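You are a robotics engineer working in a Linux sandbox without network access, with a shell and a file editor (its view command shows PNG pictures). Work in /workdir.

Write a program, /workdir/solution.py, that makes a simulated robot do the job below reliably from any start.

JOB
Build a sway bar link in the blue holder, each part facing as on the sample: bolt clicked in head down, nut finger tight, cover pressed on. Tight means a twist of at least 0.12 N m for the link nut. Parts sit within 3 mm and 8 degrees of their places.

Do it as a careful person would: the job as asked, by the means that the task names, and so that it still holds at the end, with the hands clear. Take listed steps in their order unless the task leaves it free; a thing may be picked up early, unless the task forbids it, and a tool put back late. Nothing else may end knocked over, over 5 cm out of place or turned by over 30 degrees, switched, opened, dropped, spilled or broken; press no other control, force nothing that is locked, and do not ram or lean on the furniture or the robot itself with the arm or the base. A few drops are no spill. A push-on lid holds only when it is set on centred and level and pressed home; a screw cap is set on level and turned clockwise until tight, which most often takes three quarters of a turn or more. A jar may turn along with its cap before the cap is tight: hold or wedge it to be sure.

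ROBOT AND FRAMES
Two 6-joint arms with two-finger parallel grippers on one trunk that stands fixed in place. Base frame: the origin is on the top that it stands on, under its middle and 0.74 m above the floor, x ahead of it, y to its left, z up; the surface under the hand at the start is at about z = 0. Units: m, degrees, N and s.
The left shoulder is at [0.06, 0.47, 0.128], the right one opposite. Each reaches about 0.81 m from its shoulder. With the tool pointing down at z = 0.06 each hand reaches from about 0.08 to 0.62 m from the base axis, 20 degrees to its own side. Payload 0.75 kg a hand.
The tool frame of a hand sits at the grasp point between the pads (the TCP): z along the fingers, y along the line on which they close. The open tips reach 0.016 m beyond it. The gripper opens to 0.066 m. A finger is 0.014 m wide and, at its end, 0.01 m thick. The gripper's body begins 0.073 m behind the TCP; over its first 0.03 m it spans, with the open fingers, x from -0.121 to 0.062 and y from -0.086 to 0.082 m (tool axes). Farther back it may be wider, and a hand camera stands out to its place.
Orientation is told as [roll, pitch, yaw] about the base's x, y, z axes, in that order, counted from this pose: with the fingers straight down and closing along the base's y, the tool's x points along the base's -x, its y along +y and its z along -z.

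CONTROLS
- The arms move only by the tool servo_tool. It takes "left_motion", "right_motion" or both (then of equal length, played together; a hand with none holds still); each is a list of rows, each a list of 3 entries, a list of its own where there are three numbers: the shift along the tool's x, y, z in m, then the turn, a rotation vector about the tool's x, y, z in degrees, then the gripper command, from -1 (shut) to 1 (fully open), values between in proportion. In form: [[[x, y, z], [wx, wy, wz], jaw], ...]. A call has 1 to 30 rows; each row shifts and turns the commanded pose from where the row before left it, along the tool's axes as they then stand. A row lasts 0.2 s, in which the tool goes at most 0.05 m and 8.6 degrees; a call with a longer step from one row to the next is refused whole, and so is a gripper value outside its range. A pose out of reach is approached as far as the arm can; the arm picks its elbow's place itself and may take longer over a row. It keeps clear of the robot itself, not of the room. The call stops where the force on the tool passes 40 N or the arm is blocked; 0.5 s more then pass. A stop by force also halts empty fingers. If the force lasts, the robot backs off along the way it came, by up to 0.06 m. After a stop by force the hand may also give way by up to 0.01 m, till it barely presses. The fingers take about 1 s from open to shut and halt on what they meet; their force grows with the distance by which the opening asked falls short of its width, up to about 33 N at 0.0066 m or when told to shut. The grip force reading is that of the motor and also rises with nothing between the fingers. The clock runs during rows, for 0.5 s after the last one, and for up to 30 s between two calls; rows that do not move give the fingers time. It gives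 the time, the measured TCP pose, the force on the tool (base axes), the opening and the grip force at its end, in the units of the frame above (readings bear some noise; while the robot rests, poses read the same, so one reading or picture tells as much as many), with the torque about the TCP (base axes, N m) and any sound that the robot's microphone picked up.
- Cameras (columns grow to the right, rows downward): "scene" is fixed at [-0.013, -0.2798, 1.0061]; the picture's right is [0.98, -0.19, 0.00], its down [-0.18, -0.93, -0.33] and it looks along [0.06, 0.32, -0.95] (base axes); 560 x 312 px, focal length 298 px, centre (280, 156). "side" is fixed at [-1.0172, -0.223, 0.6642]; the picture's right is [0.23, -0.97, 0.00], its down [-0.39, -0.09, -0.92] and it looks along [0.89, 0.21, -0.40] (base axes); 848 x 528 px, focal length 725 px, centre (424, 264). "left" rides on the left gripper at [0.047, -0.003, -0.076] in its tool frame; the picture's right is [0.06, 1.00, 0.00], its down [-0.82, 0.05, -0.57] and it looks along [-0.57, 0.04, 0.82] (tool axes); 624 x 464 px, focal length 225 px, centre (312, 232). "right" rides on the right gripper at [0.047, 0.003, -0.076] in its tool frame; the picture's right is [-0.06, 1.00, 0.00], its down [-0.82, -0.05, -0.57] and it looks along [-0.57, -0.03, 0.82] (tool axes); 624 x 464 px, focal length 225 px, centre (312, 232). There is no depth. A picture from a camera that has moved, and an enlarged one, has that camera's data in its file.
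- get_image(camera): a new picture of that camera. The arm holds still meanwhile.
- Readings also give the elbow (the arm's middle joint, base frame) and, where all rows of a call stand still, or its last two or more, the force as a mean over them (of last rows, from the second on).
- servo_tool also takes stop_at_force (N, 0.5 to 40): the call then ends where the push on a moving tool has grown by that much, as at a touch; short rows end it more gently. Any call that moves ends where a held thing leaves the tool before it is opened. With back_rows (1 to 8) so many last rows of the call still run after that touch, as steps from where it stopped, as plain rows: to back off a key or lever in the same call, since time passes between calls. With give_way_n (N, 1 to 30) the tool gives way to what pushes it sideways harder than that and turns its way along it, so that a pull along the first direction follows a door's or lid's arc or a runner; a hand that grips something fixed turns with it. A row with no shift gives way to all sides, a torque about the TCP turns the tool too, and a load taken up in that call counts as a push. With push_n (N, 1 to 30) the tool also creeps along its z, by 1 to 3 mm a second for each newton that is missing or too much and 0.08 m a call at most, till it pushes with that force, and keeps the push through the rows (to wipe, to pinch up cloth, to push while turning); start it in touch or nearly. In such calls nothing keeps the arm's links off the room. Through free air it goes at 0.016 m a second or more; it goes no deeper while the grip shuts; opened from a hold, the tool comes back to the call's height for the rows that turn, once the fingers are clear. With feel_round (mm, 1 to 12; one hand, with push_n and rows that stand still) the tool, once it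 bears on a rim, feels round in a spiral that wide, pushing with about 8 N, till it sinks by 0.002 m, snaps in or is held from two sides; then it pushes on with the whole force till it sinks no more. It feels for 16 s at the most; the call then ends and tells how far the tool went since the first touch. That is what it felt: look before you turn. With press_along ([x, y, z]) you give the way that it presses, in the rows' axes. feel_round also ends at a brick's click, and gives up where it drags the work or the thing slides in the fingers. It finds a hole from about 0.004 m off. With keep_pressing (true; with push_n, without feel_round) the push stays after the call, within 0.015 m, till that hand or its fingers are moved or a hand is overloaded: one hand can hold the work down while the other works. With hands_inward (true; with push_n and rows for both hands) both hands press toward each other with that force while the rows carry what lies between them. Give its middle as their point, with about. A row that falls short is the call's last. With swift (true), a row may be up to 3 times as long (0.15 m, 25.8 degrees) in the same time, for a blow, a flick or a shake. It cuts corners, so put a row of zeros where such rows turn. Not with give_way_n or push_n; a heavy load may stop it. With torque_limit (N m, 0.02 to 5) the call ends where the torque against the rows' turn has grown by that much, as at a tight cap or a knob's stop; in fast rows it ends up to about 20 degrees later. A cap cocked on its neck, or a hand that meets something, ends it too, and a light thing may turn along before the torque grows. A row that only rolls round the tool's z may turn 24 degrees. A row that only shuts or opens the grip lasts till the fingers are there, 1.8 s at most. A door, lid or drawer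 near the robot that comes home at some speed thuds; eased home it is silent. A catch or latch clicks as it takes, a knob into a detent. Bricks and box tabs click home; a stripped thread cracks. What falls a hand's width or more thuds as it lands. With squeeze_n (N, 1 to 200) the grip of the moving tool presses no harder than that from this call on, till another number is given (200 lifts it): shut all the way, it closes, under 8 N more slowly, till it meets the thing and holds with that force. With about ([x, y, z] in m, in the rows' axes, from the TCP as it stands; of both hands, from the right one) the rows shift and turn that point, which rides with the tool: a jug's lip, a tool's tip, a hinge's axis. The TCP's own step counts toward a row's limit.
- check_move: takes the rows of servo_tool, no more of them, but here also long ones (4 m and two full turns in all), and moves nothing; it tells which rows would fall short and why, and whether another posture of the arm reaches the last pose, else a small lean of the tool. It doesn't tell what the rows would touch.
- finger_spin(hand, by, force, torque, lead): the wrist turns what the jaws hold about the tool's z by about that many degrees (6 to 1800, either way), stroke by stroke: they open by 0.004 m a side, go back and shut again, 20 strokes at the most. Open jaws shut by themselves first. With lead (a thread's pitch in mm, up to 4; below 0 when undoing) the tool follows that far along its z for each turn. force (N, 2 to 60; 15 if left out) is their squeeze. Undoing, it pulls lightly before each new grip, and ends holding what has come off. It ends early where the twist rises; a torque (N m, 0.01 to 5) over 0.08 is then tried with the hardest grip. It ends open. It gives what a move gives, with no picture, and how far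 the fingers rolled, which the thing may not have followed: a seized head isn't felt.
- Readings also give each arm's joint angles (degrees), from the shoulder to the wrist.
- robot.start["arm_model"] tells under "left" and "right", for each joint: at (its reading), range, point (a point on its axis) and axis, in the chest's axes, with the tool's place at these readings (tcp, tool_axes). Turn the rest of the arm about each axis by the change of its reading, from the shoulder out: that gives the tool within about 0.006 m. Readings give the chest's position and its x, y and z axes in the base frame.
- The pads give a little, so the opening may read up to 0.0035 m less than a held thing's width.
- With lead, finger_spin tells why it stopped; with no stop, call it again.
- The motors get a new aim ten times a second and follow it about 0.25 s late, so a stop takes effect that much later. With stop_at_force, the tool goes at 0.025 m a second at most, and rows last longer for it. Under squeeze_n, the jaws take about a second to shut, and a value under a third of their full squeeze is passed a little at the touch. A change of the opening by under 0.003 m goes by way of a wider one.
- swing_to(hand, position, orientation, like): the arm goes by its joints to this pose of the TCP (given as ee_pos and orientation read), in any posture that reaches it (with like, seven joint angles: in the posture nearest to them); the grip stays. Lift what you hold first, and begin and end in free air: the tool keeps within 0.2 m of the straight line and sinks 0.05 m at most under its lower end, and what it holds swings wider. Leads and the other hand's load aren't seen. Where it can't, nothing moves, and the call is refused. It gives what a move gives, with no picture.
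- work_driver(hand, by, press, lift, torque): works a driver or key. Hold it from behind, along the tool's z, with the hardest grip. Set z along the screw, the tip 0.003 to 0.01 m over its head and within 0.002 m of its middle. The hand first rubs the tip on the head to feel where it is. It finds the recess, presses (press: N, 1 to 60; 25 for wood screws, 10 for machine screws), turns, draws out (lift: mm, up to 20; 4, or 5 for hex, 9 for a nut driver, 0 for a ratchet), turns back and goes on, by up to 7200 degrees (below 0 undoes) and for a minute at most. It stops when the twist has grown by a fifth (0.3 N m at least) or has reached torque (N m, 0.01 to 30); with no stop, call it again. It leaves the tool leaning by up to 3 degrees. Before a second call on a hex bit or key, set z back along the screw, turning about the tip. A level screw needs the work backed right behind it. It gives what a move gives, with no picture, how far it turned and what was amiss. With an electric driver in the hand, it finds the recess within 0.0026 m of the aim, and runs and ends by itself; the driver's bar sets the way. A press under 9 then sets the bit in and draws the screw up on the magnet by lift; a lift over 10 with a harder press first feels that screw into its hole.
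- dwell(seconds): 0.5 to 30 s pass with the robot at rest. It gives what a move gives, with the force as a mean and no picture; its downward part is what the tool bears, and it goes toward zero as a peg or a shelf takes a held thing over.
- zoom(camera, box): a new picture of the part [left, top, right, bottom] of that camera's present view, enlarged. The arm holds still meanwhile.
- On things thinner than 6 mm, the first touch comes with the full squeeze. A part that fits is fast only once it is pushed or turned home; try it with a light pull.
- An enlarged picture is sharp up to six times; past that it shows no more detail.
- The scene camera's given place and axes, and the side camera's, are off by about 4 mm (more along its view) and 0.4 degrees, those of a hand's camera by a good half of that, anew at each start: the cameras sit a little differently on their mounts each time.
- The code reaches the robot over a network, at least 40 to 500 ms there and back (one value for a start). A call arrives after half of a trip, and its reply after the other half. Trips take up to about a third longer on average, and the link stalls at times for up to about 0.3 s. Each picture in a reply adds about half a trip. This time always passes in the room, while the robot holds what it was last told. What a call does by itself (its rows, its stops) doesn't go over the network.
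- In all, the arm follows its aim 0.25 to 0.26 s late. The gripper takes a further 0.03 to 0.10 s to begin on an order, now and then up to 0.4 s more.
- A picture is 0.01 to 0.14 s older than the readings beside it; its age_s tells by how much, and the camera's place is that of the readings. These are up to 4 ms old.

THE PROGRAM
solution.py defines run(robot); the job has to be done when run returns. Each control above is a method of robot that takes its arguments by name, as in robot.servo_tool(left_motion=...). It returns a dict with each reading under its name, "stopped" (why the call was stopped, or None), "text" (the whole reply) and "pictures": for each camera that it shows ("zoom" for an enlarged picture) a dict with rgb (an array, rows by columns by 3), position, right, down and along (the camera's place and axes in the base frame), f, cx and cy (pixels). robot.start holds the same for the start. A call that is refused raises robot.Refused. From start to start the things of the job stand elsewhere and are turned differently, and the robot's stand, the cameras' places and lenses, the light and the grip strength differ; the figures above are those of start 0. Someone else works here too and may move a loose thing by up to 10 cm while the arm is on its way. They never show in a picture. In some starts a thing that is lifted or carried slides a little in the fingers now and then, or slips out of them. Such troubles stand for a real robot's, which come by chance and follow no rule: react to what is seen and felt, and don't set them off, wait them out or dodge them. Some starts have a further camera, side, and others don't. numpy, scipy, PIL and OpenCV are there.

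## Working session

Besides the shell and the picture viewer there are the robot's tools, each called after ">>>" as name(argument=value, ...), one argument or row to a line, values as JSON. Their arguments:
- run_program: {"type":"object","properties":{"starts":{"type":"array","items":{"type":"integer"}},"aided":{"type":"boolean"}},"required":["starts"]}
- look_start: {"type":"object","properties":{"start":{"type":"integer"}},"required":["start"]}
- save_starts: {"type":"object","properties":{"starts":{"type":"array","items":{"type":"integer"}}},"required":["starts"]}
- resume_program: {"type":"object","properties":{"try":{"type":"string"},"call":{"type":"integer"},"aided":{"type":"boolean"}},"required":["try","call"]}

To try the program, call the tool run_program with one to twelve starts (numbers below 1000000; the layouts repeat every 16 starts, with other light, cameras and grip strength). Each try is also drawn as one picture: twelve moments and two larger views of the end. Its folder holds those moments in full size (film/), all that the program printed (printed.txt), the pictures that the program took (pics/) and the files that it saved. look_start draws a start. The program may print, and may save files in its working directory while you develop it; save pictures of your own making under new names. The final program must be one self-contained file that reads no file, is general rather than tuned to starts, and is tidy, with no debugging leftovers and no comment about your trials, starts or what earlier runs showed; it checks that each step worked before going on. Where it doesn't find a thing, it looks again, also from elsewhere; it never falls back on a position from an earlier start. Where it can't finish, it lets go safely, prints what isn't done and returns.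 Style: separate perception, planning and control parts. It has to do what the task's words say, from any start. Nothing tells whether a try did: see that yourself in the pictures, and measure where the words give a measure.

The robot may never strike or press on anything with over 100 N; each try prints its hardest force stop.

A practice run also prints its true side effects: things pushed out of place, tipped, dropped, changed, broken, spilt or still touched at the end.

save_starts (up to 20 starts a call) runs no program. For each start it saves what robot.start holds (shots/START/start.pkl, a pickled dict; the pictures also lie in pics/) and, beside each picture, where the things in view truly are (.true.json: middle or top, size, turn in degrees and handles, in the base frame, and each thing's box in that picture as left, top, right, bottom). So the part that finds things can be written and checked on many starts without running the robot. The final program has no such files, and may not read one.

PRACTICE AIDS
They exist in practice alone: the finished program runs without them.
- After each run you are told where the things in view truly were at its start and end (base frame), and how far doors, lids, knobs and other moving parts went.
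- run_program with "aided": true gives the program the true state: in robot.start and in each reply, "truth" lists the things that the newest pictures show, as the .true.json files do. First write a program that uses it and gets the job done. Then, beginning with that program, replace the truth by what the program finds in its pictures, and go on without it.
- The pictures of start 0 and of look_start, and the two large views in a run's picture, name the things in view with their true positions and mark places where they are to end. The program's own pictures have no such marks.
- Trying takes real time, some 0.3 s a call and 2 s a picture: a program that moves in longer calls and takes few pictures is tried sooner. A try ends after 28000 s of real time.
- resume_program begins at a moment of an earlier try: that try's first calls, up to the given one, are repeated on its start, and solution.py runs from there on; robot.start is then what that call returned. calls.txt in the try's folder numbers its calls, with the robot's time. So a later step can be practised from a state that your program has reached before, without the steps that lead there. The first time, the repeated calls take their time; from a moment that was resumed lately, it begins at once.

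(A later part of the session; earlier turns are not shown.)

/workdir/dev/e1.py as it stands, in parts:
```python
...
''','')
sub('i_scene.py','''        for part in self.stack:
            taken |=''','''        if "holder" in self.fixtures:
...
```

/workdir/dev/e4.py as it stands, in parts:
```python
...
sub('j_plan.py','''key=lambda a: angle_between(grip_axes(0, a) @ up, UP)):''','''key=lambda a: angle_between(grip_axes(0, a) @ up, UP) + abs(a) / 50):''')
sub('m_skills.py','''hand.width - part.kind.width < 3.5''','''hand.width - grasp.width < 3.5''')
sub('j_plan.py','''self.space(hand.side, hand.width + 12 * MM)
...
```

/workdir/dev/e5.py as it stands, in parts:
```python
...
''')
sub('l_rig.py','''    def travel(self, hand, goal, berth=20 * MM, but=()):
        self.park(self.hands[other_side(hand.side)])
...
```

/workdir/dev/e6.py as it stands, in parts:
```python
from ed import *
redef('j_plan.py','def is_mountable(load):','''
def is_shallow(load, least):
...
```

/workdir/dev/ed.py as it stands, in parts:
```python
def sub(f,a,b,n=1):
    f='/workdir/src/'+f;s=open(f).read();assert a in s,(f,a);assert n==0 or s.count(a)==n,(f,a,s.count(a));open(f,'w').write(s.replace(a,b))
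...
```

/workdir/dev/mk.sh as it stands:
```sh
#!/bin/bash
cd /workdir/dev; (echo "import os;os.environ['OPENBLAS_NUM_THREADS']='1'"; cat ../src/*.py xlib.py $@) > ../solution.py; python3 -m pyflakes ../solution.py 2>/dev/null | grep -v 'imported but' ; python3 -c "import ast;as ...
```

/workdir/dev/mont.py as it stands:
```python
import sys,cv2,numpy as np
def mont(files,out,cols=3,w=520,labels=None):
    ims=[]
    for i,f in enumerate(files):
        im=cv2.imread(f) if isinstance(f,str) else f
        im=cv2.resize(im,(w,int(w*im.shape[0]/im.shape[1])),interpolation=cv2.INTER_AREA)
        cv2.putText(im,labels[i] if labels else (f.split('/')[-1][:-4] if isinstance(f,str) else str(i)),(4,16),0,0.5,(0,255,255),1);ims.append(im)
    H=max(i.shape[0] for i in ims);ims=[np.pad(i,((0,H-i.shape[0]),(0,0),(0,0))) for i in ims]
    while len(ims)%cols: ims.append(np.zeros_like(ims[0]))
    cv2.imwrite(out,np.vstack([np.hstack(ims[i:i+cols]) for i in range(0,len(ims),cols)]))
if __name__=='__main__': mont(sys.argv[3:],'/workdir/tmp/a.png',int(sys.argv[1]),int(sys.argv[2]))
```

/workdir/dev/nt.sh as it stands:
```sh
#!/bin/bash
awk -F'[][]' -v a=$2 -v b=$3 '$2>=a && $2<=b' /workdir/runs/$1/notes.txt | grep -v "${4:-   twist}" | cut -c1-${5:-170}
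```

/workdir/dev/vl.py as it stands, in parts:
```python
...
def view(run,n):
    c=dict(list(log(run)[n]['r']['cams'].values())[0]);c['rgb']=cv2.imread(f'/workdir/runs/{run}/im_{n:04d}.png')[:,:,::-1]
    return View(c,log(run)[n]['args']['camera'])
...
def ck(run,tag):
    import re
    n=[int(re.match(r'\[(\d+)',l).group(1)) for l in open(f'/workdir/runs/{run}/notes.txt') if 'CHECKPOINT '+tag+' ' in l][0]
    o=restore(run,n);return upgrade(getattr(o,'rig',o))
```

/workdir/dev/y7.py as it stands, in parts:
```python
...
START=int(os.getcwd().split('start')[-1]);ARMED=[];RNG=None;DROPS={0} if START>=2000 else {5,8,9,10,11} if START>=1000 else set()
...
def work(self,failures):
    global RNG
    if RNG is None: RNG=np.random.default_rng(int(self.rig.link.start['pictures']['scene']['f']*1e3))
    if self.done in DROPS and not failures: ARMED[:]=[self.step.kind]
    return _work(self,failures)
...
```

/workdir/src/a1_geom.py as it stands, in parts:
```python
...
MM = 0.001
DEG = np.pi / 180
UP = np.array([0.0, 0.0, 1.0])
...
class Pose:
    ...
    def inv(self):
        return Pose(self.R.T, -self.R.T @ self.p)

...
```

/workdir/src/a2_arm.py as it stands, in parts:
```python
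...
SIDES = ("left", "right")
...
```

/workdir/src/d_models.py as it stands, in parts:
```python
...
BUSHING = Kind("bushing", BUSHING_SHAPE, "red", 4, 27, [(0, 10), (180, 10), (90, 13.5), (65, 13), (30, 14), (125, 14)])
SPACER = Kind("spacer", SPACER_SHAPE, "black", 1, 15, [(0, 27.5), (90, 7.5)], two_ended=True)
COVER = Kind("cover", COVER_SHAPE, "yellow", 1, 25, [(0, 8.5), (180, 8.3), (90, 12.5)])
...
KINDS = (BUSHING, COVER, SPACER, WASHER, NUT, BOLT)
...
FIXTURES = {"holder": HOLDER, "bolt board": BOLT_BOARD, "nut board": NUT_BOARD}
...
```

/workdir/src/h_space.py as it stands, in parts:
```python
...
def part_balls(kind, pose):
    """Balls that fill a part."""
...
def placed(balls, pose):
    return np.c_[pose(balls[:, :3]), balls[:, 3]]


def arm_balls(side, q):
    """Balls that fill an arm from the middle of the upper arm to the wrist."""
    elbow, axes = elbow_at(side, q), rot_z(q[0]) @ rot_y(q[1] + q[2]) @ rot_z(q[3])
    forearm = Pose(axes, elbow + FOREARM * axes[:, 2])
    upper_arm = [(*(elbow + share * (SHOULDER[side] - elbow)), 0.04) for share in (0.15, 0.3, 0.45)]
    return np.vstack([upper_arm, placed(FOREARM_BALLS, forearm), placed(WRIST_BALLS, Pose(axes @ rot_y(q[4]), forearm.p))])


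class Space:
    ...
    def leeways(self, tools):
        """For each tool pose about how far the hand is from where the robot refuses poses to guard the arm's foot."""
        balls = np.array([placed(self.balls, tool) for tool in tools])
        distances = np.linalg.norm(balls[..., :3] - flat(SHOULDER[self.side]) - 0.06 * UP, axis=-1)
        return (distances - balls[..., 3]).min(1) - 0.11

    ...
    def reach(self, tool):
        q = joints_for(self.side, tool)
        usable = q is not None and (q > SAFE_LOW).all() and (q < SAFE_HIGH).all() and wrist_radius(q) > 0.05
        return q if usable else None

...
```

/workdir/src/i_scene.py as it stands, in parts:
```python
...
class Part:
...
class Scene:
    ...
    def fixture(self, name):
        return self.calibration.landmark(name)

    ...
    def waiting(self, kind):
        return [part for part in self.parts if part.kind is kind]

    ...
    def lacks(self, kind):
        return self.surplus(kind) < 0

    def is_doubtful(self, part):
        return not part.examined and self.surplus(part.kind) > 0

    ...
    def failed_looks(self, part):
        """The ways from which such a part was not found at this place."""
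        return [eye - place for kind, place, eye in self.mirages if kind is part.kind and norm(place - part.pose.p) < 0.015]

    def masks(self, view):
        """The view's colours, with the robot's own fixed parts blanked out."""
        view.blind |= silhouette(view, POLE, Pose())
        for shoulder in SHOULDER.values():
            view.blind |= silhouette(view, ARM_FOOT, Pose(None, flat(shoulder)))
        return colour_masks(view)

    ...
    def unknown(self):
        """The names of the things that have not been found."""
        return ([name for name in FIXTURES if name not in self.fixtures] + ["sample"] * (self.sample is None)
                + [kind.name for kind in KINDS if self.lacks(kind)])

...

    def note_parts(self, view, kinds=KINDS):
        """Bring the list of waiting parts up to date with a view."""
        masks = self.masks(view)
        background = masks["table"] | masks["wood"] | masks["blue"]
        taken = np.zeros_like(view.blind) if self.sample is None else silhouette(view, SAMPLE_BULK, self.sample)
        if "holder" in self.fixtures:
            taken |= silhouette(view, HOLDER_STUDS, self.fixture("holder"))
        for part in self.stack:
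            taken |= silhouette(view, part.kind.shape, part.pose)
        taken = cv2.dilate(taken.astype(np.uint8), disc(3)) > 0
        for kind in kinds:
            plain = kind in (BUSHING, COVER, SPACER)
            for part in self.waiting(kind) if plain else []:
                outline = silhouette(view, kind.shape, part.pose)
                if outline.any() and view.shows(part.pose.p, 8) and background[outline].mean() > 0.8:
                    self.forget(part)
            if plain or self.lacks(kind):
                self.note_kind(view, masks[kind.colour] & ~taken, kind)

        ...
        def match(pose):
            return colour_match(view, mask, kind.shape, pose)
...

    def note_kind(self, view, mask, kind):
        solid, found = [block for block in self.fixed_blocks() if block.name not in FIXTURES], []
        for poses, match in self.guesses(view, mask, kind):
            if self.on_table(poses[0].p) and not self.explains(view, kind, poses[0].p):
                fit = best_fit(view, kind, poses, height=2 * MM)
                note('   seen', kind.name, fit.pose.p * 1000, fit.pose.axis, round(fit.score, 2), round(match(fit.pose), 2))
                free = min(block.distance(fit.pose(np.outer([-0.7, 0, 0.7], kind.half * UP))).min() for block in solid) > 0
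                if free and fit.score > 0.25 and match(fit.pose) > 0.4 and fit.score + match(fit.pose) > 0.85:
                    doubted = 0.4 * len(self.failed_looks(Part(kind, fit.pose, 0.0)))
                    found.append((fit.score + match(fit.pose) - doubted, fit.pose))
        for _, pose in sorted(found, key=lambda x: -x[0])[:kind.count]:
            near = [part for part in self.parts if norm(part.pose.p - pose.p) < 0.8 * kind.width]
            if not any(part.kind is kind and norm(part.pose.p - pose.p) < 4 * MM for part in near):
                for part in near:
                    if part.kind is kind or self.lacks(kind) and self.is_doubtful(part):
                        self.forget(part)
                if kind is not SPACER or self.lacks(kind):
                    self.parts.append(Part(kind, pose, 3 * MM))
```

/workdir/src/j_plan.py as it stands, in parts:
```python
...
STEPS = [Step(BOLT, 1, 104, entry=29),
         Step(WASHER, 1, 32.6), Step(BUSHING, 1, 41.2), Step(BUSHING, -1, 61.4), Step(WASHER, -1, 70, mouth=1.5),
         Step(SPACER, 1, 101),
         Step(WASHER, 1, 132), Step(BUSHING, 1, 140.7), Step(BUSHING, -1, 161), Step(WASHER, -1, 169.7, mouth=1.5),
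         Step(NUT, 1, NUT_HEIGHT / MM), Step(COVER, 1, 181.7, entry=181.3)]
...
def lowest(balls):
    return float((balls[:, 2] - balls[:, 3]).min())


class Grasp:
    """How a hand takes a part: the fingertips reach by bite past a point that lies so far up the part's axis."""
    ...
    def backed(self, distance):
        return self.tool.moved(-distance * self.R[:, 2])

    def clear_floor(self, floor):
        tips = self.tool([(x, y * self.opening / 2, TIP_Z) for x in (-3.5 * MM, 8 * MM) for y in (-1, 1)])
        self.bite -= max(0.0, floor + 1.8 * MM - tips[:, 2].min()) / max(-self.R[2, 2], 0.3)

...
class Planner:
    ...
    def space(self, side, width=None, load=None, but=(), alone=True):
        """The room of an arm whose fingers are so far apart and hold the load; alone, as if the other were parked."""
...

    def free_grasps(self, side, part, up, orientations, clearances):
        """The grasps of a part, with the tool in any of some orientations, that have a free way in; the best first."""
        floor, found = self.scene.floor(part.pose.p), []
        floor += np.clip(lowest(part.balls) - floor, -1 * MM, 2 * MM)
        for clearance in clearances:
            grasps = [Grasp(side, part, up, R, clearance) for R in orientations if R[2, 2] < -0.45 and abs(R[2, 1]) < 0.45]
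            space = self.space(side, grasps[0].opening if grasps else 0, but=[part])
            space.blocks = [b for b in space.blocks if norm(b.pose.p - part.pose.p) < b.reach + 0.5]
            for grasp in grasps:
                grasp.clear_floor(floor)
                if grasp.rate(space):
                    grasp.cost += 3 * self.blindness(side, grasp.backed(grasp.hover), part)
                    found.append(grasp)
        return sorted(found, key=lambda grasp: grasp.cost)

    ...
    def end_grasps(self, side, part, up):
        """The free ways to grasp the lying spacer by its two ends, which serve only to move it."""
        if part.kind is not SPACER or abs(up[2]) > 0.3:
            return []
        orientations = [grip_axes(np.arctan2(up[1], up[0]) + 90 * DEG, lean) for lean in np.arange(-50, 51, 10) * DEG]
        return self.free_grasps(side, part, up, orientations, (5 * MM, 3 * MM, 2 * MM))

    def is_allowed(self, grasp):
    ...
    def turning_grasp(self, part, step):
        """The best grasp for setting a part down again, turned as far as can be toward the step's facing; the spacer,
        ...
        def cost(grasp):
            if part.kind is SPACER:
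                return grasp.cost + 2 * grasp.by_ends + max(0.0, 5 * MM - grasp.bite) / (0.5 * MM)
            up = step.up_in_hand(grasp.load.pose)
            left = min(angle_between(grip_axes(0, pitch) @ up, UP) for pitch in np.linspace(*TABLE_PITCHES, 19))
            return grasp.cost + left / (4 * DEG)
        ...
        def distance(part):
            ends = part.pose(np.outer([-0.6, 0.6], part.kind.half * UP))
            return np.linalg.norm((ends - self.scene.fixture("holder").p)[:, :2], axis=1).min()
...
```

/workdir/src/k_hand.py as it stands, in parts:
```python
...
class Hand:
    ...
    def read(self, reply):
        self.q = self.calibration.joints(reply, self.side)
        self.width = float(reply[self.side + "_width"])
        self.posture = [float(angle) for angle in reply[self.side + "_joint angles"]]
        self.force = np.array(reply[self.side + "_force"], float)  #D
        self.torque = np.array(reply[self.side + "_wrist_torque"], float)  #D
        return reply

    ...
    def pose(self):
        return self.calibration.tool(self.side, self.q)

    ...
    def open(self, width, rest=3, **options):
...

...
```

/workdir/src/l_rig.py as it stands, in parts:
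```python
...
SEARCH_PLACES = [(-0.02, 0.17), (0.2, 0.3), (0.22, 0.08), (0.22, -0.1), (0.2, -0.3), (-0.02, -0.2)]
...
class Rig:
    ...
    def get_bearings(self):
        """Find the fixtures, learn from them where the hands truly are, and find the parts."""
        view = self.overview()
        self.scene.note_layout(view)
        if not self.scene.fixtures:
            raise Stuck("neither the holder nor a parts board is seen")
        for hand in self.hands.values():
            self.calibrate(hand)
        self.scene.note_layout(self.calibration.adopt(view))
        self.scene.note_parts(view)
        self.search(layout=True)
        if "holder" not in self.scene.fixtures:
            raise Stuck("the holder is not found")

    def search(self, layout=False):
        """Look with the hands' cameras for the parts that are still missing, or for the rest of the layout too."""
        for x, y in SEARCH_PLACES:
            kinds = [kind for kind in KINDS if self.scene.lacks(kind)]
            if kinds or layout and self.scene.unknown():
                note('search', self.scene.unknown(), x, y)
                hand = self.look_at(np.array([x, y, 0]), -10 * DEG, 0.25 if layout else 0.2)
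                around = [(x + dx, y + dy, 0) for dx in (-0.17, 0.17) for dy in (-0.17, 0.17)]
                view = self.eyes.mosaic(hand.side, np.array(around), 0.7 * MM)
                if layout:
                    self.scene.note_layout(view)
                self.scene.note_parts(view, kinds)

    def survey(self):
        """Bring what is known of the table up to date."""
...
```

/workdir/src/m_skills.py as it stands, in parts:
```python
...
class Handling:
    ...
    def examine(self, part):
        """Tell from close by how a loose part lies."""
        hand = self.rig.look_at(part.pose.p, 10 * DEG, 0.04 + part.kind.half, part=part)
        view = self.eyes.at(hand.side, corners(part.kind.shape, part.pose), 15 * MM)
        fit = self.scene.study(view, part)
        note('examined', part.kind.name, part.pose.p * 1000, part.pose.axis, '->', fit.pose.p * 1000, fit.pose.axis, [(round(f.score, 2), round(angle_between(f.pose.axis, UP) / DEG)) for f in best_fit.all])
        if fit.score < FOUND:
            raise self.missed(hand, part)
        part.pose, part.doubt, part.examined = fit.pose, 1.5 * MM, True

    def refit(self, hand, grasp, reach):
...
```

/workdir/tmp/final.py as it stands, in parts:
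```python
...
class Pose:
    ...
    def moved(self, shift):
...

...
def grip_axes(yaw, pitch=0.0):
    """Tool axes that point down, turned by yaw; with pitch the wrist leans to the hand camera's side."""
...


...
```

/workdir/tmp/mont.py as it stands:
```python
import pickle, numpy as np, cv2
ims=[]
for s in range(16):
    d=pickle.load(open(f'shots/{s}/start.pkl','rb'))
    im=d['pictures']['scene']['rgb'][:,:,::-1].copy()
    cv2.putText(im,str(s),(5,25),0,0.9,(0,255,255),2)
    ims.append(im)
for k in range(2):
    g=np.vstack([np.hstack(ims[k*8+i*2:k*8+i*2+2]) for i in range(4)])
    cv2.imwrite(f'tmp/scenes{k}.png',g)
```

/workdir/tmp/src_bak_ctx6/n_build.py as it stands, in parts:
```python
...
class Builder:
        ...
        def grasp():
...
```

```bash
cd /workdir/dev; ./nt.sh 059_start175 295 335 '   seen' 200 | awk '/barred/{n++; if(n>6) next} {print}'; grep -c barred ../runs/059_start175/notes.txt; echo; ./nt.sh 059_start204 48 92 '   seen' 200;  echo; ./nt.sh 059_start188 48 72 '   seen' 200
```

```text
[295] down [  0.52   0.84 -76.86]
[302] sight 0.75 297 [ 0.35 -1.84 -0.37  0.07  0.17 -0.  ] [116.68  48.59  69.63]
[302] CHECKPOINT step 5 t=490
[302] TROUBLE neither hand can get at a spacer
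[315] sample 0.97884977 0.99999964 [ 0.34 -0.04] [ 0.34 -0.04  0.  ] 0.34594616510863213 0.5493155652163185
[317] examined spacer [ 44.48 342.19   7.86] [ 0.99 -0.1   0.05] -> [ 47.05 344.34   5.32] [ 1.   -0.08  0.01] [(0.7, 90), (0.39, 92), (0.32, 85), (0.46, 95), (0.04, 2)]
[317] TROUBLE neither hand can get at a spacer
[330] sample 0.979133 0.99999964 [ 0.34 -0.04] [ 0.34 -0.04  0.  ] 0.3442450270420651 0.5578616855135138
[332] examined spacer [ 47.05 344.34   5.32] [ 1.   -0.08  0.01] -> [ 47.12 343.91   5.52] [ 1.   -0.08  0.  ] [(0.72, 90), (0.39, 93), (0.32, 91), (0.44, 82), (0.04, 2)]
[332] TROUBLE neither hand can get at a spacer
0

[50] examined spacer [57.38 59.06  8.19] [-0.96  0.25 -0.1 ] -> [56.03 58.19  8.63] [-0.96  0.27 -0.01] [(0.69, 91), (0.69, 89), (0.37, 95), (0.21, 92), (0.07, 0)]
[50] TAKE spacer None left cost 2.3 clearance 5 bite 8.0 axis [-0.09 -0.33 -0.94]
[52] refit spacer 0.69 [ 0.37  0.35  0.72  0.04  0.13 -0.01] [56.4  58.54  9.35]
[54] refit spacer 0.63 [ 0.2  -0.36  0.08 -0.06 -0.19  0.12] [56.61 58.18  9.43]
[54] settled 0 [-0.17  0.6   0.64] 0.81 [ 0.25 -0.13 -0.05] drift [0. 0. 0. 0. 0. 0.] [-0.06 -0.09  0.1  -0.03 -0.1   0.08]
[56] settled 1 [ 0.04  0.66 -0.15] 0.69 [0.04 0.22 0.12] drift [ 0.    0.    0.   -0.08  0.05  0.03] [-0.06 -0.1   0.1  -0.11 -0.21  0.11]
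[57] gripped 54.3 [0.96 0.02 0.02]
[58] STOPPED stopped in row 8 (left hand): the held thing left the tool; the commanded pose is now the measured one
[58] TROUBLE the left arm was stopped: stopped in row 8 (left hand): the held thing left the tool; the commanded pose is now the measured one
[71] sample 0.89434916 2.7323353 [ 0.33 -0.03] [ 0.34 -0.04  0.  ] 89.52113798483744 0.5749010580144853
[73] examined spacer [56.61 58.18  9.43] [-0.96  0.27 -0.01] -> [56.25 57.6   8.71] [ 0.96 -0.29  0.01] [(0.7, 89), (0.7, 91), (0.36, 94), (0.29, 91), (0.07, 1)]
[73] TAKE spacer None right cost 2.5 clearance 5 bite 8.0 axis [-0.05 -0.17 -0.98]
[78] refit spacer 0.55 [ 1.56  1.79 -2.63 -0.16 -0.48 -0.17] [57.81 59.4   6.07]
[80] refit spacer 0.62 [ 0.14 -0.73  3.29  0.26  0.83  0.  ] [57.95 58.67  9.37]
[82] settled 2 [0.14 0.97 2.18] 0.62 [0.1  0.11 0.2 ] drift [ 0.   -0.01  0.    0.01 -0.05  0.  ] [ 0.04 -0.12 -0.15 -0.03  0.12  0.09]
[84] settled 1 [ 0.04 -0.05  0.75] 0.2 [ 0.26 -0.05  0.38] drift [0.   0.   0.   0.03 0.   0.  ] [ 0.04 -0.12 -0.06  0.    0.04  0.02]
[85] gripped 54.7 [ 1.1  -0.4   0.69]
[87] load 0.72 [-1.19  0.42  0.15 -0.39  0.03 -0.27] [ 0.13  0.42 19.88] [ -0.42 -57.29  -0.11]

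[51] examined spacer [57.78 59.8   8.12] [-0.95  0.3  -0.1 ] -> [57.22 59.51  8.12] [-0.96  0.27 -0.  ] [(0.62, 90), (0.62, 90), (0.21, 102), (0.18, 92), (0.06, 1)]
[51] TAKE spacer None left cost 2.1 clearance 5 bite 8.0 axis [-0.09 -0.33 -0.94]
[53] refit spacer 0.63 [-0.13  0.22  0.5  -0.01 -0.04 -0.02] [57.09 59.73  8.62]
[55] refit spacer 0.56 [-0.05  0.09  0.18 -0.1  -0.37  0.43] [57.04 59.81  8.8 ]
[55] settled 0 [ 1.02 -0.32  1.2 ] 1.01 [-0.34  0.    0.21] drift [0. 0. 0. 0. 0. 0.] [-0.02 -0.04  0.03  0.02 -0.15  0.  ]
[57] settled 1 [-0.34 -0.61  0.58] 0.62 [-0.14 -0.31 -0.3 ] drift [ 0.    0.    0.   -0.11 -0.11  0.04] [-0.07 -0.01  0.03  0.03 -0.28 -0.04]
[58] gripped 54.4 [ 0.93  0.05 -0.17]
[60] load 0.62 [-2.18 -0.    0.01 -0.75 -0.05 -0.02] [ 4.49 -0.   18.36] [  0.24 -57.27   1.77]
[60] SET DOWN [263.44 237.12  28.03] axis [ 0.  0. -1.] tilt 88.22951884118895
[64] set [0.42 0.16 0.14] [-3.1  0.5  1.3]
[67] CHECKPOINT step 0 t=158
[70] TAKE bolt ('bolt board', 3) left cost 0.3 clearance 7 bite 8.0 axis [ 0.03 -0.17 -0.98]
[72] refit bolt 0.63 [-0.34 -0.69 -0.39  0.02 -0.27  0.03] [115.54 256.83  90.61]
```

```bash
cd /workdir/dev; cat > t17.py <<'E'
from vl import *
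for run in ('059_start175','057_start159'):
  rig=ck(run,'step 5');S=rig.scene;P=rig.planner;part=S.waiting(SPACER)[0];print(run,part.pose.p*1000,part.pose.axis,'board',S.fixture('bolt board').p*1000,S.fixture('bolt board').inv(part.pose([(0,0,0.028),(0,0,-0.028)]))*1000,FIXTURES['bolt board'].high*1000)
  for side in SIDES:
   for up in (part.pose.axis,-part.pose.axis):
    for lean in np.arange(-50,51,10):
      R=grip_axes(np.arctan2(up[1], up[0]) + 90 * DEG, lean*DEG);g=Grasp(side,part,up,R,2*MM);g.clear_floor(0)
      sp=P.space(side,g.opening,but=[part]);out=[]
      for d in (0,g.hover):
        t=g.backed(d);q=sp.reach(t)
        if q is None: out.append(None);continue
        B=np.vstack([placed(sp.balls,t),arm_balls(side,q)]);out.append((sorted((round(float((b.distance(B[:,:3])-B[:,3]).min()*1000),1),b.name) for b in sp.blocks)[:2],round(sp.leeways([t])[0]*1000)))
      if out[0] and out[0][0][0][0]>-8: print(side,lean,R[:,2],out)
E
python3 t17.py
```

```text
059_start175 [ 47.53 343.77   5.64] [ 1.   -0.07  0.  ] board [180.45 290.42   0.  ] [[ -43.94 -108.28    5.77]
 [ -44.17 -164.28    5.5 ]] [ 70. 105.  34.]
left -40 [ 0.05  0.64 -0.77] [([(-1.4, 'bolt board'), (6.7, 'table')], 19), ([(31.1, 'washer'), (32.2, 'bolt board')], 39)]
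left -30 [ 0.04  0.5  -0.87] [([(-1.2, 'bolt board'), (6.6, 'table')], 19), ([(33.1, 'washer'), (36.6, 'bolt board')], 33)]
left -20 [ 0.02  0.34 -0.94] [([(-0.8, 'bolt board'), (6.8, 'table')], 3), ([(35.1, 'washer'), (40.1, 'bolt board')], 27)]
left -10 [ 0.01  0.17 -0.98] [([(-0.8, 'bolt board'), (7.2, 'table')], -14), ([(23.2, 'turret'), (37.0, 'washer')], 19)]
left 0 [ 0.  0. -1.] [([(-1.1, 'turret'), (-0.8, 'bolt board')], -32), ([(-1.1, 'turret'), (38.2, 'arm foot')], -3)]
057_start159 [ 47.43 341.37   7.46] [-1.    0.07 -0.  ] board [183.01 288.32   0.  ] [[ -43.45 -166.97    7.34]
 [ -43.39 -110.97    7.58]] [ 70. 105.  34.]
left -40 [ 0.05  0.64 -0.77] [([(1.7, 'bolt board'), (8.5, 'table')], 20), ([(34.2, 'bolt board'), (42.2, 'peg')], 41)]
left -30 [ 0.04  0.5  -0.87] [([(1.8, 'bolt board'), (8.5, 'table')], 21), ([(38.6, 'bolt board'), (43.1, 'peg')], 35)]
left -20 [ 0.02  0.34 -0.94] [([(2.0, 'bolt board'), (8.6, 'table')], 6), ([(42.0, 'bolt board'), (44.3, 'peg')], 29)]
left -10 [ 0.01  0.17 -0.98] [([(2.1, 'bolt board'), (9.0, 'table')], -11), ([(25.6, 'turret'), (44.5, 'bolt board')], 22)]
left 0 [ 0.  0. -1.] [([(1.3, 'turret'), (2.4, 'bolt board')], -29), ([(1.3, 'turret'), (41.0, 'arm foot')], 0)]
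```

```bash
cd /workdir/dev; for r in 058_start164 059_start179; do grep -n "seen cover\|examined cover\|TAKE cover\|CHECKPOINT bearings\|search" ../runs/$r/notes.txt | cut -c1-170 | head -20; echo; done; grep "seen bushing\|examined bushing" ../runs/058_start168/notes.txt | cut -c1-150 | head -8; grep -n "def resting_poses" -A22 ../src/g_detect.py; grep -n "def best_fit" -A22 ../src/g_detect.py;  grep -n "def blobs" -A25 ../src/g_detect.py
```

```text
23:[46]    seen cover [168.95 187.65  21.52] [0.49 0.81 0.34] 0.37 0.61
35:[46] CHECKPOINT bearings t=110
467:[675] examined cover [168.95 187.65  21.52] [0.49 0.81 0.34] -> [174.76 149.9   22.97] [-0.95  0.16 -0.26] [(0.09, 88), (0.1, 105), (0.08, 82), (0.07, 65), (0.08, 68)
470:[686]    seen cover [ 256.6  -288.17   17.45] [-0.03  0.1   0.99] 0.2 0.39
486:[686] search ['cover'] -0.02 0.17
487:[691] search ['cover'] 0.2 0.3
488:[696] search ['cover'] 0.22 0.08
489:[701] search ['cover'] 0.22 -0.1
490:[708]    seen cover [102.93 -31.34  15.67] [ 0.   -0.01  1.  ] 0.67 0.77
491:[710] examined cover [102.93 -31.34  15.67] [ 0.   -0.01  1.  ] -> [106.17 -29.48  16.27] [ 0. -0.  1.] [(0.85, 0), (0.38, 7), (0.33, 6), (0.26, 88), (0.24, 177)]
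492:[710] TAKE cover None left cost 3.5 clearance 7 bite 4.0 axis [-0.05  0.25 -0.97]

21:[48]    seen cover [ 24.53 300.72   8.04] [-0.01 -0.01  1.  ] 0.67 0.81
32:[48] search ['sample'] -0.02 0.17
34:[54] CHECKPOINT bearings t=120
457:[642] examined cover [ 24.53 300.72   8.04] [-0.01 -0.01  1.  ] -> [ 25.2  297.22   6.14] [-0. -0.  1.] [(0.78, 0), (0.39, 8), (0.21, 176), (0.18, 16), (0.18, 95)]
458:[645] TAKE cover None left cost 2.3 clearance 7 bite 4.0 axis [ 0.15  0.09 -0.98]
461:[660]    seen cover [ 83.56 336.47   7.87] [-0.01 -0.01  1.  ] 0.69 0.77
473:[662] examined cover [ 83.56 336.47   7.87] [-0.01 -0.01  1.  ] -> [ 85.19 334.04   6.26] [ 0. -0.  1.] [(0.81, 0), (0.41, 8), (0.22, 176), (0.19, 11), (0.21, 89)]
537:[772] TAKE cover None left cost 0.3 clearance 7 bite 3.1 axis [-0.12  0.49 -0.86]

[46]    seen bushing [160.31 121.     9.74] [-0.01  0.01  1.  ] 0.62 0.85
[46]    seen bushing [216.45 -19.62   9.46] [-0.02  0.03  1.  ] 0.64 0.9
[116] examined bushing [160.31 121.     9.74] [-0.01  0.01  1.  ] -> [159.93 123.63  13.23] [-1.   -0.06 -0.06] [(0.06, 93), (0.06, 68), (0.06, 33), (
[126]    seen bushing [243.62 124.44   9.72] [-0.04  0.01  1.  ] 0.59 0.87
[128] examined bushing [216.45 -19.62   9.46] [-0.02  0.03  1.  ] -> [216.9  -19.54  10.25] [-0. -0.  1.] [(0.65, 0), (0.65, 0), (0.36, 92), (0.34, 17
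[313] examined bushing [243.62 124.44   9.72] [-0.04  0.01  1.  ] -> [247.57 122.68  11.85] [-0. -0.  1.] [(0.54, 0), (0.54, 0), (0.38, 87), (0.31, 22
200:def resting_poses(view, kind, pixel, floor, way=None):
201-    """The ways that a part seen at a pixel may lie; floor gives the height of what is under a point."""
202-    poses = []
203-    for tilt, height in kind.rests:
204-        point = view.at_height(pixel, height * MM)
205-        point = view.at_height(pixel, height * MM + floor(point))
206-        if tilt % 180 == 0:
207-            ways = [heading(0)]
208-        elif way is not None and kind.half > 2 * kind.radius:
209-            ways = [way] if kind.two_ended else [way, -way]
210-        else:
211-            ways = [heading(a * DEG) for a in range(0, 180 if kind.two_ended else 360, 45)]
212-        poses += [pose_along(np.cos(tilt * DEG) * UP + np.sin(tilt * DEG) * w, point) for w in ways]
213-    return [pose * Pose(rot_z(a * DEG)) for pose in poses for a in ((0, 20, 40) if kind is NUT else (0,))]
214-
215-
216-def spins(shape, pose):
217-    """A pose, and for the nut's corners some more that are turned about its axis."""
218-    return [pose * Pose(rot_z(a * DEG)) for a in ((0, 20, -20) if shape is NUT.shape else (0,))]
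219-
220-
221-def fit_held(view, shape, pose, hiders=()):
222-    """Fit a part that the fingers hold, near a pose."""
254:def best_fit(view, kind, poses, hiders=(), height=4 * MM, tilt=12 * DEG):
255-    """The best fit of a part from several first guesses."""
256-    def refine(pose, anchor, scatters):
257-        prior = spread((0.01, 0.01, height), tilt, 20 * DEG, anchor.axis)
258-        return fit_edges(view, kind.shape, pose, prior, scatters, hiders, anchor)
259-    rough = max(3.0, 1.5 * MM / view.pixel_size(poses[0].p))
260-    first = sorted(((refine(pose, pose, (rough, 0.6 * rough, 2)), pose) for pose in poses), key=lambda x: -x[0].score)
261-    fits = [refine(fit.pose, anchor, (0.6 * rough, 0.4 * rough + 1, 2, 1.5, 1.2)) for fit, anchor in first[:5]]
262-    best_fit.all = fits  #D
263-    return settled(view, kind, best_of(fits), hiders)
264-
265-
266-def settled(view, kind, fit, hiders=()):
267-    """A fit of the spacer, which shows few edges, tried again from slightly different poses; any other as it is."""
268-    if kind is not SPACER or fit.score < 0.15:
269-        return fit
270-    prior = spread((5 * MM, 5 * MM, 1.5 * MM), 4 * DEG, 20 * DEG, fit.pose.axis)
271-    return shaken(view, kind.shape, fit, prior, 2 * rod_shakes(view, fit.pose), hiders, fit.pose)
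170:def blobs(view, mask, kind):
171-    """(pixel, way across the table) of patches of a mask that are about as large as a part."""
172-    ground = view.at_height(view.size / 2, 0) if view.ray(view.size / 2)[2] < -0.3 else view.pose(0.3 * UP)
173-    scale = view.pixel_size(ground)
174-    mask = cv2.morphologyEx(mask.astype(np.uint8), cv2.MORPH_CLOSE, disc(1.5 * MM / scale))
175-    if kind is SPACER:
176-        mask &= 1 - cv2.dilate(cv2.morphologyEx(mask, cv2.MORPH_OPEN, disc(0.018 / scale)), disc(2 * MM / scale))
177-    mask = cv2.morphologyEx(mask, cv2.MORPH_OPEN, disc((3 if kind is SPACER else 0.7) * MM / scale))
178-    found = []
179-    for outline in cv2.findContours(mask, cv2.RETR_EXTERNAL, cv2.CHAIN_APPROX_SIMPLE)[0]:
180-        middle, size, turn = cv2.minAreaRect(outline)
181-        point = view.at_height(middle, 0.015)
182-        extent = np.array(size) * view.pixel_size(point)
183-        if view.ray(middle)[2] < -0.2 and 0.45 * kind.width < extent.min() and extent.max() < 1.6 * kind.shape.size:
184-            along = heading(turn * DEG + (size[1] > size[0]) * np.pi / 2)[:2]
185-            found.append((np.array(middle) + 0.5, unit(view.at_height(middle + 3 * along, 0.015) - point)))
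186-    return found
187-
188-
189-def dark_bores(view):
190-    """(pixel, contrast) of round black spots within a lighter rim, as the mouth of a standing spacer is."""
191-    plan = cv2.resize(PLAN, None, fx=2, fy=2)
192-    value = from_above(view, np.where(view.blind, 0, view.rgb.max(2) + 12.0), 2 * SPACER.half, plan)
193-    core, light = cv2.dilate(value, disc(3)), cv2.dilate(value, disc(1))
194-    rim = np.min([np.roll(light, np.round(7 * heading(a)[:2]).astype(int), (0, 1)) for a in np.arange(12) * 30 * DEG], axis=0)
195-    contrast = (1 - core / np.maximum(rim, 1)) * (cv2.erode(value, disc(8)) > 0)
```

```bash
cd /workdir/runs; for k in bushing cover; do echo $k; for d in 05[4-9]_start1?? 059_start2??; do [ -f $d/notes.txt ] && awk -v k=$k '/CHECKPOINT bearings/{exit} $2=="seen" && $3==k {printf "%.2f/%.2f ", $(NF-1), $NF}' $d/notes.txt; done; echo; done
```

```text
bushing
0.62/0.81 0.60/0.78 0.71/0.81 0.66/0.89 0.66/0.84 0.66/0.85 0.65/0.88 0.63/0.88 0.64/0.91 0.61/0.91 0.63/0.94 0.64/0.92 0.65/0.83 0.62/0.89 0.62/0.79 0.65/0.88 0.62/0.86 0.72/0.82 0.64/0.88 0.65/0.85 0.64/0.87 0.62/0.92 0.61/0.86 0.64/0.87 0.59/0.79 0.70/0.62 0.60/0.96 0.63/0.94 0.62/0.87 0.64/0.91 0.59/0.87 0.76/0.84 0.62/0.85 0.64/0.90 0.70/0.83 0.61/0.92 0.66/0.86 0.62/0.86 0.58/0.84 0.59/0.87 0.63/0.88 0.59/0.93 0.62/0.95 0.68/0.92 0.58/0.87 0.61/0.91 0.60/0.84 0.60/0.85 0.63/0.86 0.65/0.85 0.64/0.90 0.62/0.90 0.71/0.85 0.61/0.89 0.67/0.77 0.66/0.90 0.55/0.89 0.66/0.91 0.61/0.91 0.53/0.92 
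cover
0.48/0.84 0.60/0.90 0.60/0.93 0.65/0.87 0.68/0.92 0.64/0.92 0.59/0.96 0.63/0.84 0.45/0.81 0.64/0.90 0.59/0.91 0.37/0.61 0.63/0.80 0.61/0.91 0.49/0.92 0.62/0.90 0.67/0.89 0.63/0.92 0.68/0.85 0.61/0.96 0.67/0.93 0.65/0.91 0.58/0.87 0.56/0.73 0.49/0.82 0.61/0.77 0.67/0.81 0.69/0.86 0.66/0.93 
```

```bash
cd /workdir/dev; cat > e7.py <<'E'
from ed import *
sub('i_scene.py','''    def note_parts(self, view, kinds=KINDS):
        """Bring the list of waiting parts up to date with a view."""''','''    def note_parts(self, view, kinds=KINDS, lenient=False):
        """Bring the list of waiting parts up to date with a view; faint ones count only when being lenient."""''')
sub('i_scene.py','self.note_kind(view, masks[kind.colour] & ~taken, kind)','self.note_kind(view, masks[kind.colour] & ~taken, kind, lenient)')
sub('i_scene.py','def note_kind(self, view, mask, kind):','def note_kind(self, view, mask, kind, lenient):')
sub('i_scene.py','''                if free and fit.score > 0.25 and match(fit.pose) > 0.4 and fit.score + match(fit.pose) > 0.85:
                    doubted = 0.4 * len(self.failed_looks(Part(kind, fit.pose, 0.0)))
                    found.append((fit.score + match(fit.pose) - doubted, fit.pose))
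''','''                merit, doubts = fit.score + match(fit.pose), len(self.failed_looks(Part(kind, fit.pose, 0.0)))
                extra = 0 if lenient else max(0.25 * min(doubts, 2), 0.3 * (kind in (BUSHING, COVER)))
                if free and fit.score > 0.25 and match(fit.pose) > 0.4 and merit > 0.85 + extra:
                    found.append((merit - 0.4 * doubts, fit.pose))
''')
sub('i_scene.py','''    def is_doubtful(self, part):''','''    def missing(self):
        return [kind for kind in KINDS if self.lacks(kind)]

    def is_doubtful(self, part):''')
sub('i_scene.py','''        return ([name for name in FIXTURES if name not in self.fixtures] + ["sample"] * (self.sample is None)
                + [kind.name for kind in KINDS if self.lacks(kind)])''','''        return ([name for name in FIXTURES if name not in self.fixtures] + ["sample"] * (self.sample is None)
                + [kind.name for kind in self.missing()])''')
sub('l_rig.py','''        self.scene.note_parts(view)
        self.search(layout=True)
''','''        self.find_parts(view, layout=True)
''')
sub('l_rig.py','''    def search(self, layout=False):
        """Look with the hands' cameras for the parts that are still missing, or for the rest of the layout too."""
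        for x, y in SEARCH_PLACES:
            kinds = [kind for kind in KINDS if self.scene.lacks(kind)]
''','''    def find_parts(self, overview, layout=False):
        """Note the parts in an overview; the hands' cameras search for the rest, or for the rest of the layout too."""
        self.scene.note_parts(overview)
        for x, y in SEARCH_PLACES:
            kinds = self.scene.missing()
''')
sub('l_rig.py','''                self.scene.note_parts(view, kinds)
''','''                self.scene.note_parts(view, kinds)
        self.scene.note_parts(overview, self.scene.missing(), lenient=True)
''')
sub('l_rig.py','''        self.scene.note_parts(view)
        self.search()
''','''        self.find_parts(view)
''')
sub('m_skills.py','''        part.pose, part.doubt, part.examined = fit.pose, 1.5 * MM, True
''','''        sunk = self.scene.floor(fit.pose.p) - lowest(part_balls(part.kind, fit.pose))
        part.pose, part.doubt, part.examined = fit.pose.moved(np.clip(sunk - 0.5 * MM, 0, 3 * MM) * UP), 1.5 * MM, True
''')
sub('j_plan.py','''    def free_grasps(self, side, part, up, orientations, clearances):
        """The grasps of a part, with the tool in any of some orientations, that have a free way in; the best first."""
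        floor, found = self.scene.floor(part.pose.p), []
        floor += np.clip(lowest(part.balls) - floor, -1 * MM, 2 * MM)
''','''    def free_grasps(self, side, part, up, orientations, clearances, ledge=0.0):
        """The grasps of a part, with the tool in any of some orientations, that have a free way in; the best first.
        The fingertips stay over the floor, or over a ledge that is so much higher."""
        floor, found = self.scene.floor(part.pose.p), []
        floor += np.clip(lowest(part.balls) - floor, -1 * MM, 2 * MM) + ledge
''')
sub('j_plan.py','''        return self.free_grasps(side, part, up, orientations, (5 * MM, 3 * MM, 2 * MM))
''','''        clearances = (5 * MM, 3 * MM, 2 * MM)
        return [grasp for ledge in (0, 8.5 * MM) for grasp in self.free_grasps(side, part, up, orientations, clearances, ledge)]
''')
sub('j_plan.py','''return grasp.cost + 2 * grasp.by_ends + max(0.0, 5 * MM - grasp.bite) / (0.5 * MM)''','''return grasp.cost + 2 * grasp.by_ends + max(0.0, (8 if grasp.by_ends else 5) * MM - grasp.bite) / (0.5 * MM)''')
E
python3 e7.py; grep -n "search(" ../src/*.py; cat > t16.py <<'E'
from vl import *
def show(g): print('   ',g and (g.side,round(g.cost,1),round(g.clearance*1000),round(g.bite*1000,1),g.R[:,2].round(2),g.by_ends))
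for run,tag in (('059_start175','step 5'),('057_start159','step 5'),('050_start143','step 5'),('058_start172','step 0')):
  for dz,dx in ((0,0),(1,0),(1,2)):
    rig=ck(run,tag);S=rig.scene;P=rig.planner;H=S.fixture('holder')
    for h in rig.hands.values(): h.may_reach=lambda poses:True
    part=S.waiting(SPACER)[0];sunk=S.floor(part.pose.p)-lowest(part.balls)
    if dz: part.pose=part.pose.moved(np.clip(sunk - 0.5 * MM, 0, 3 * MM) * UP+np.array([dx*MM,0,0]))
    print(run,round(sunk*1000,1),dz,dx,end='');show(P.turning_grasp(part,STEPS[5]))
E
python3 t16.py; grep -n "^WASHER\|^BUSHING\|^COVER\|^NUT\|^SPACER" -A3 ../src/d_models.py | head -50
```

```text
../src/k_hand.py:109:            if re.search(rf"\b{len(rows)} \(", self.link("check_move", **{self.side + "_motion": rows})["text"]):
059_start175 2.5 0 0    ('left', np.float64(1.3), 3, np.float64(4.7), array([ 0.04,  0.5 , -0.87]), np.True_)
059_start175 2.5 1 0    ('left', np.float64(1.3), 5, np.float64(6.4), array([ 0.04,  0.5 , -0.87]), np.True_)
059_start175 2.5 1 2    ('left', np.float64(1.6), 5, np.float64(6.4), array([ 0.04,  0.5 , -0.87]), np.True_)
057_start159 0.6 0 0    ('left', np.float64(0.9), 3, np.float64(8.0), array([ 0.05,  0.64, -0.77]), np.True_)
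057_start159 0.6 1 0    ('left', np.float64(0.9), 3, np.float64(8.0), array([ 0.05,  0.64, -0.77]), np.True_)
057_start159 0.6 1 2    ('left', np.float64(1.1), 2, np.float64(8.0), array([ 0.05,  0.64, -0.77]), np.True_)
050_start143 1.3 0 0    ('left', np.float64(0.9), 3, np.float64(8.0), array([ 0.04,  0.5 , -0.87]), np.True_)
050_start143 1.3 1 0    ('left', np.float64(0.9), 3, np.float64(8.0), array([ 0.04,  0.5 , -0.87]), np.True_)
050_start143 1.3 1 2    ('left', np.float64(0.6), 5, np.float64(6.4), array([ 0.04,  0.5 , -0.87]), np.True_)
058_start172 -0.5 0 0    ('left', np.float64(2.2), 5, np.float64(8.0), array([-0.09, -0.33, -0.94]), np.True_)
058_start172 -0.5 1 0    ('left', np.float64(2.2), 5, np.float64(8.0), array([-0.09, -0.33, -0.94]), np.True_)
058_start172 -0.5 1 2    ('left', np.float64(2.4), 2, np.float64(8.0), array([-0.09, -0.33, -0.94]), np.True_)
17:WASHER_SHAPE = Shape([Lathe([(5.46, -3.56), (12.6, -3.56), (16.62, 0.53), (16.62, 3.52), (15.34, 3.52), (12.29, -1.55),
18-                             (5.46, -1.55)])])
19:BUSHING_SHAPE = Shape([Lathe([(6.61, -10.34), (10.58, -10.34), (13.12, -6.19), (14.05, -2.64), (14.05, 4.81), (13.27, 5.75),
20-                              (9.01, 5.75), (9.01, 9.8), (8.56, 10.3), (6.34, 10.3), (5.27, 8.31), (5.27, -8.31)],
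21-                             crease=48 * DEG)])
22:SPACER_SHAPE = Shape([Lathe([(5.39, -27.5), (7.56, -27.5), (8.02, -26.9), (8.02, 26.9), (7.56, 27.5), (5.39, 27.5)])])
23:COVER_SHAPE = Shape([Lathe([(10.8, -8.6), (13.23, -8.6), (13.23, 7.12), (11.7, 8.6), (0, 8.6), (0, 6), (10.8, 6)])])
24:NUT_SHAPE = Shape([Prism(hexagon(17.08), -4, 4)], [bore(5.37, -4, 4)])
25-BOLT_SHAPE = Shape([Prism(hexagon(16.2), -82, -76.5), Prism(hexagon(16.2), -76.5, -75.6, hexagon(13.8)),
26-                    Lathe([(0, -75.6), (4.75, -75.6), (4.75, 53.4), (4.9, 53.5), (4.9, 80.73), (3.92, 82), (0, 82)])])
27-BOLT_END = Shape([Lathe([(0, -16.6), (4.9, -16.6), (4.9, 10.73), (3.92, 12), (0, 12)])])
--
38:NUT_BOARD = Shape(BOARD.solids + [peg((-30, 0), 25), post(8, 9, 11.5, (35, -65))])
39-
40-
41-class Kind:
--
50:WASHER = Kind("washer", WASHER_SHAPE, "gold", 4, 32, [(0, 3.5), (180, 3.3)])
51:BUSHING = Kind("bushing", BUSHING_SHAPE, "red", 4, 27, [(0, 10), (180, 10), (90, 13.5), (65, 13), (30, 14), (125, 14)])
52:SPACER = Kind("spacer", SPACER_SHAPE, "black", 1, 15, [(0, 27.5), (90, 7.5)], two_ended=True)
53:COVER = Kind("cover", COVER_SHAPE, "yellow", 1, 25, [(0, 8.5), (180, 8.3), (90, 12.5)])
54:NUT = Kind("nut", NUT_SHAPE, "steel", 1, 17, [(0, 4), (90, 8.5)], two_ended=True)
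55-BOLT = Kind("bolt", BOLT_SHAPE, "steel", 1, 10, [(91, 6.5)])
56-KINDS = (BUSHING, COVER, SPACER, WASHER, NUT, BOLT)
57-FLIPPED = rot_y(np.pi)
```

```bash
cd /workdir/runs; for d in 0[3-5]?_start*; do s=${d##*start}; [ $s -lt 1000 ] && [ -f $d/notes.txt ] && ! grep -q DROPPING $d/notes.txt && awk -v d="$d L$((s%16))" '/TAKE/{k=$3; t=$1} /TROUBLE.*(slipped|left the tool|turned in|not seen in the f)/{print d, k, t, substr($0,1,90)}' $d/notes.txt; done | cut -c1-150; ls -d 0[3-5]?_start* | wc -l
```

```text
037_start80 L0 bolt [47] [57] TROUBLE the bolt has slipped out of the fingers
037_start84 L4 bushing [132] [162] TROUBLE the bushing has turned in the fingers
037_start89 L9 nut [424] [443] TROUBLE the right arm was stopped: stopped in row 23 (right hand): the held thing le
037_start92 L12 nut [415] [436] TROUBLE the right arm was stopped: stopped in row 18 (right hand): the held thing le
040_start94 L14 spacer [229] [242] TROUBLE the spacer has turned in the fingers
040_start94 L14 spacer [229] [245] TROUBLE the spacer has turned in the fingers
040_start94 L14 spacer [229] [271] TROUBLE the spacer is not seen in the fingers
040_start94 L14 spacer [229] [274] TROUBLE the spacer is not seen in the fingers
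040_start96 L0 spacer [202] [223] TROUBLE the spacer has turned in the fingers
040_start96 L0 spacer [202] [226] TROUBLE the spacer has turned in the fingers
040_start96 L0 spacer [202] [229] TROUBLE the spacer has turned in the fingers
040_start96 L0 spacer [236] [263] TROUBLE the spacer has turned in the fingers
040_start96 L0 spacer [236] [286] TROUBLE the spacer has turned in the fingers
040_start96 L0 spacer [236] [296] TROUBLE the spacer has turned in the fingers
047_start119 L7 bushing [195] [240] TROUBLE the bushing has turned in the fingers
047_start128 L0 bolt [65] [76] TROUBLE the bolt has slipped out of the fingers
050_start144 L0 cover [812] [842] TROUBLE the cover has turned in the fingers
051_start149 L5 bolt [47] [59] TROUBLE the bolt is not seen in the fingers
051_start149 L5 bolt [47] [67] TROUBLE the bolt is not seen in the fingers
051_start149 L5 bolt [47] [74] TROUBLE the bolt is not seen in the fingers
051_start149 L5 bolt [47] [81] TROUBLE the bolt is not seen in the fingers
051_start149 L5 bolt [47] [88] TROUBLE the bolt is not seen in the fingers
051_start149 L5 bolt [47] [95] TROUBLE the bolt is not seen in the fingers
051_start149 L5 bolt [47] [102] TROUBLE the bolt is not seen in the fingers
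051_start149 L5 bolt [47] [109] TROUBLE the bolt is not seen in the fingers
051_start149 L5 bolt [47] [114] TROUBLE the bolt is not seen in the fingers
051_start149 L5 bolt [47] [119] TROUBLE the bolt is not seen in the fingers
054_start154 L10 bushing [156] [184] TROUBLE the bushing has turned in the fingers
054_start154 L10 washer [313] [333] TROUBLE the washer has turned in the fingers
058_start171 L11 bushing [129] [164] TROUBLE the bushing has turned in the fingers
058_start172 L12 spacer [272] [308] TROUBLE the left arm was stopped: stopped in row 10 (left hand): the held thing left
059_start204 L12 spacer [50] [58] TROUBLE the left arm was stopped: stopped in row 8 (left hand): the held thing left t
116
```

```bash
cd /workdir/dev; python3 - <<'E'
s=open('y7.py').read()
s=s.replace("    if self.done in DROPS","    if START>=2000 and self.done: raise RuntimeError('bolt test over')\n    if self.done in DROPS")
open('y7.py','w').write(s)
E
./mk.sh y7.py; sed -n 221,253p ../src/g_detect.py; sed -n 41,49p ../src/d_models.py;  sed -n 57,85p ../src/d_models.py
```

```text
def fit_held(view, shape, pose, hiders=()):
    """Fit a part that the fingers hold, near a pose."""
    prior = spread(3 * MM, (1 if shape is BOLT_END else 5) * DEG, 20 * DEG, pose.axis)
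    return best_of(locate(view, shape, start, prior, 4 * MM, hiders, keep=2) for start in spins(shape, pose))


def fit_swivelled(view, kind, pose, pivot, hiders=()):
    """Fit a part that may have slid in the fingers and turned by any angle about the line between them."""
    def attempt(start):
        return locate(view, kind.shape, start, spread(5 * MM, 10 * DEG, 20 * DEG, start.axis), 9 * MM, hiders, keep=1)
    angles = np.arange(0, 180 if kind in (NUT,) else 360, 15) * DEG
    fits = [attempt(pivot * Pose(rot_y(angle)) * pivot.inv * pose) for angle in angles]
    return best_of(fit_held(view, kind.shape, fit.pose, hiders) for fit in sorted(fits, key=lambda fit: -fit.score)[:3])


def fit_head(view, pose, reach):
    """Fit the bolt to an enlarged picture of its head, with its other end staying where the pose has it."""
    pivot, head = pose(BOLT_TIP.p), -0.079 * UP
    prior = pinned(pivot, pose, 0.1 * MM) + spread(0.01, 3 * DEG, 20 * DEG, pose.axis)
    shank = [lambda points, eye: pose.inv(points)[:, 2] > -0.062]

    def swung(start, place):
        R = turn_onto(start(head) - pivot, place - pivot)
        return fit_edges(view, BOLT_HEAD, Pose(R @ start.R, pivot + R @ (start.p - pivot)), prior, (2, 1.5, 1.2), shank)

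    turned = [pose * Pose(rot_z(a * DEG)) for a in range(-30, 30, 8)]
    rough = best_of(swung(start, slid(head)) for start in turned
                    for slid in slide_to_edges(view, BOLT_HEAD, start, reach, shank, keep=2)).pose
    across = unit(np.cross(view.pose.R[:, 0], pose.axis))
    fit_head.all = [swung(rough, rough(head) + shift * MM * across) for shift in np.arange(-2.8, 3, 0.4)]  #D
    return best_of(swung(rough, rough(head) + shift * MM * across) for shift in np.arange(-2.8, 3, 0.4))


class Kind:
    """A kind of part: its shape and colour, and the (tilt in degrees, height in mm) at which it can lie."""

    def __init__(self, name, shape, colour, count, width, rests, two_ended=False):
        self.name, self.shape, self.colour, self.count = name, shape, colour, count
        self.width, self.rests, self.two_ended = width * MM, rests, two_ended
        self.radius, self.half = max(shape.high[:2]), shape.high[2]


FLIPPED = rot_y(np.pi)
FIXTURES = {"holder": HOLDER, "bolt board": BOLT_BOARD, "nut board": NUT_BOARD}
SHARED_PEGS = [(BUSHING, Pose(FLIPPED, (0.035, 0.065, 0.0293))), (WASHER, Pose(None, (0.035, 0, 0.0225))),
               (WASHER, Pose(FLIPPED, (-0.03, -0.065, 0.0176)))]
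PEGGED = {"bolt board": SHARED_PEGS + [(BOLT, Pose(None, (-0.03, 0.065, 0.091)))],
          "nut board": SHARED_PEGS + [(NUT, Pose(None, (-0.03, 0.065, 0.023)))], "holder": []}
STUDS = {"holder": [(0, 0, 12, 29), (0, 42, 7, 14), (0, -42, 7, 14)],
         "bolt board": [(-30, 65, 14, 34), (35, 65, 6, 33), (35, 0, 6, 26), (-30, -65, 6, 26), (-30, 0, 7, 33), (35, -65, 7, 25)],
         "nut board": [(-30, 65, 6, 26), (35, 65, 6, 33), (35, 0, 6, 26), (-30, -65, 6, 26), (-30, 0, 7, 25), (35, -65, 8, 12)]}
SAMPLE = Shape([Prism(rectangle(78, 78), 0, 20), Placed(COVER_SHAPE, Pose(None, (0, 0, 0.1795)))])
SAMPLE_BULK = Shape([Prism(rectangle(82, 82), 0, 22), post(20, 22, 192)])
POLE = Shape([Prism(hexagon(38), 95, 600, hexagon(38, (-184, 0))), post(52, 0, 50), post(42, 50, 85), post(30, 85, 112)])
ARM_FOOT = Shape([post(112, 0, 20), post(66, 20, 200), Prism(np.array(rectangle(140, 104)) - (135, 0), 0, 72)])
TIP_Z = 16.7 * MM


def fingertips(width):
    """The outline that the hand's camera shows of its two fingertips, in the tool's frame."""
    outline = np.array([(12.9, 8.9, -5.3), (7.6, 1.85, 16.7), (7.6, 0, 16.7), (-2.8, 0, 16.7), (-8.1, 1.55, -5.3)])
    return Shape([Wire((outline + [0, width / MM / 2, 0]) * [1, sign, 1]) for sign in (-1, 1)])


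def fingers(width):
    """A shape that holds both fingers, in the tool's frame."""
    def section(sign, x_low, x_high, y_low, y_high):
        corners = [(x_high, y_low), (x_high, y_high), (x_low, y_high), (x_low, y_low)]
        return [(x, sign * (y + width / MM / 2)) for x, y in corners][::sign]
    return Shape([Prism(section(sign, -25.5, 30.5, 5.8, 34), -73, 17.2, section(sign, -3.2, 8.0, -0.4, 2.4))
                  for sign in (-1, 1)])
```

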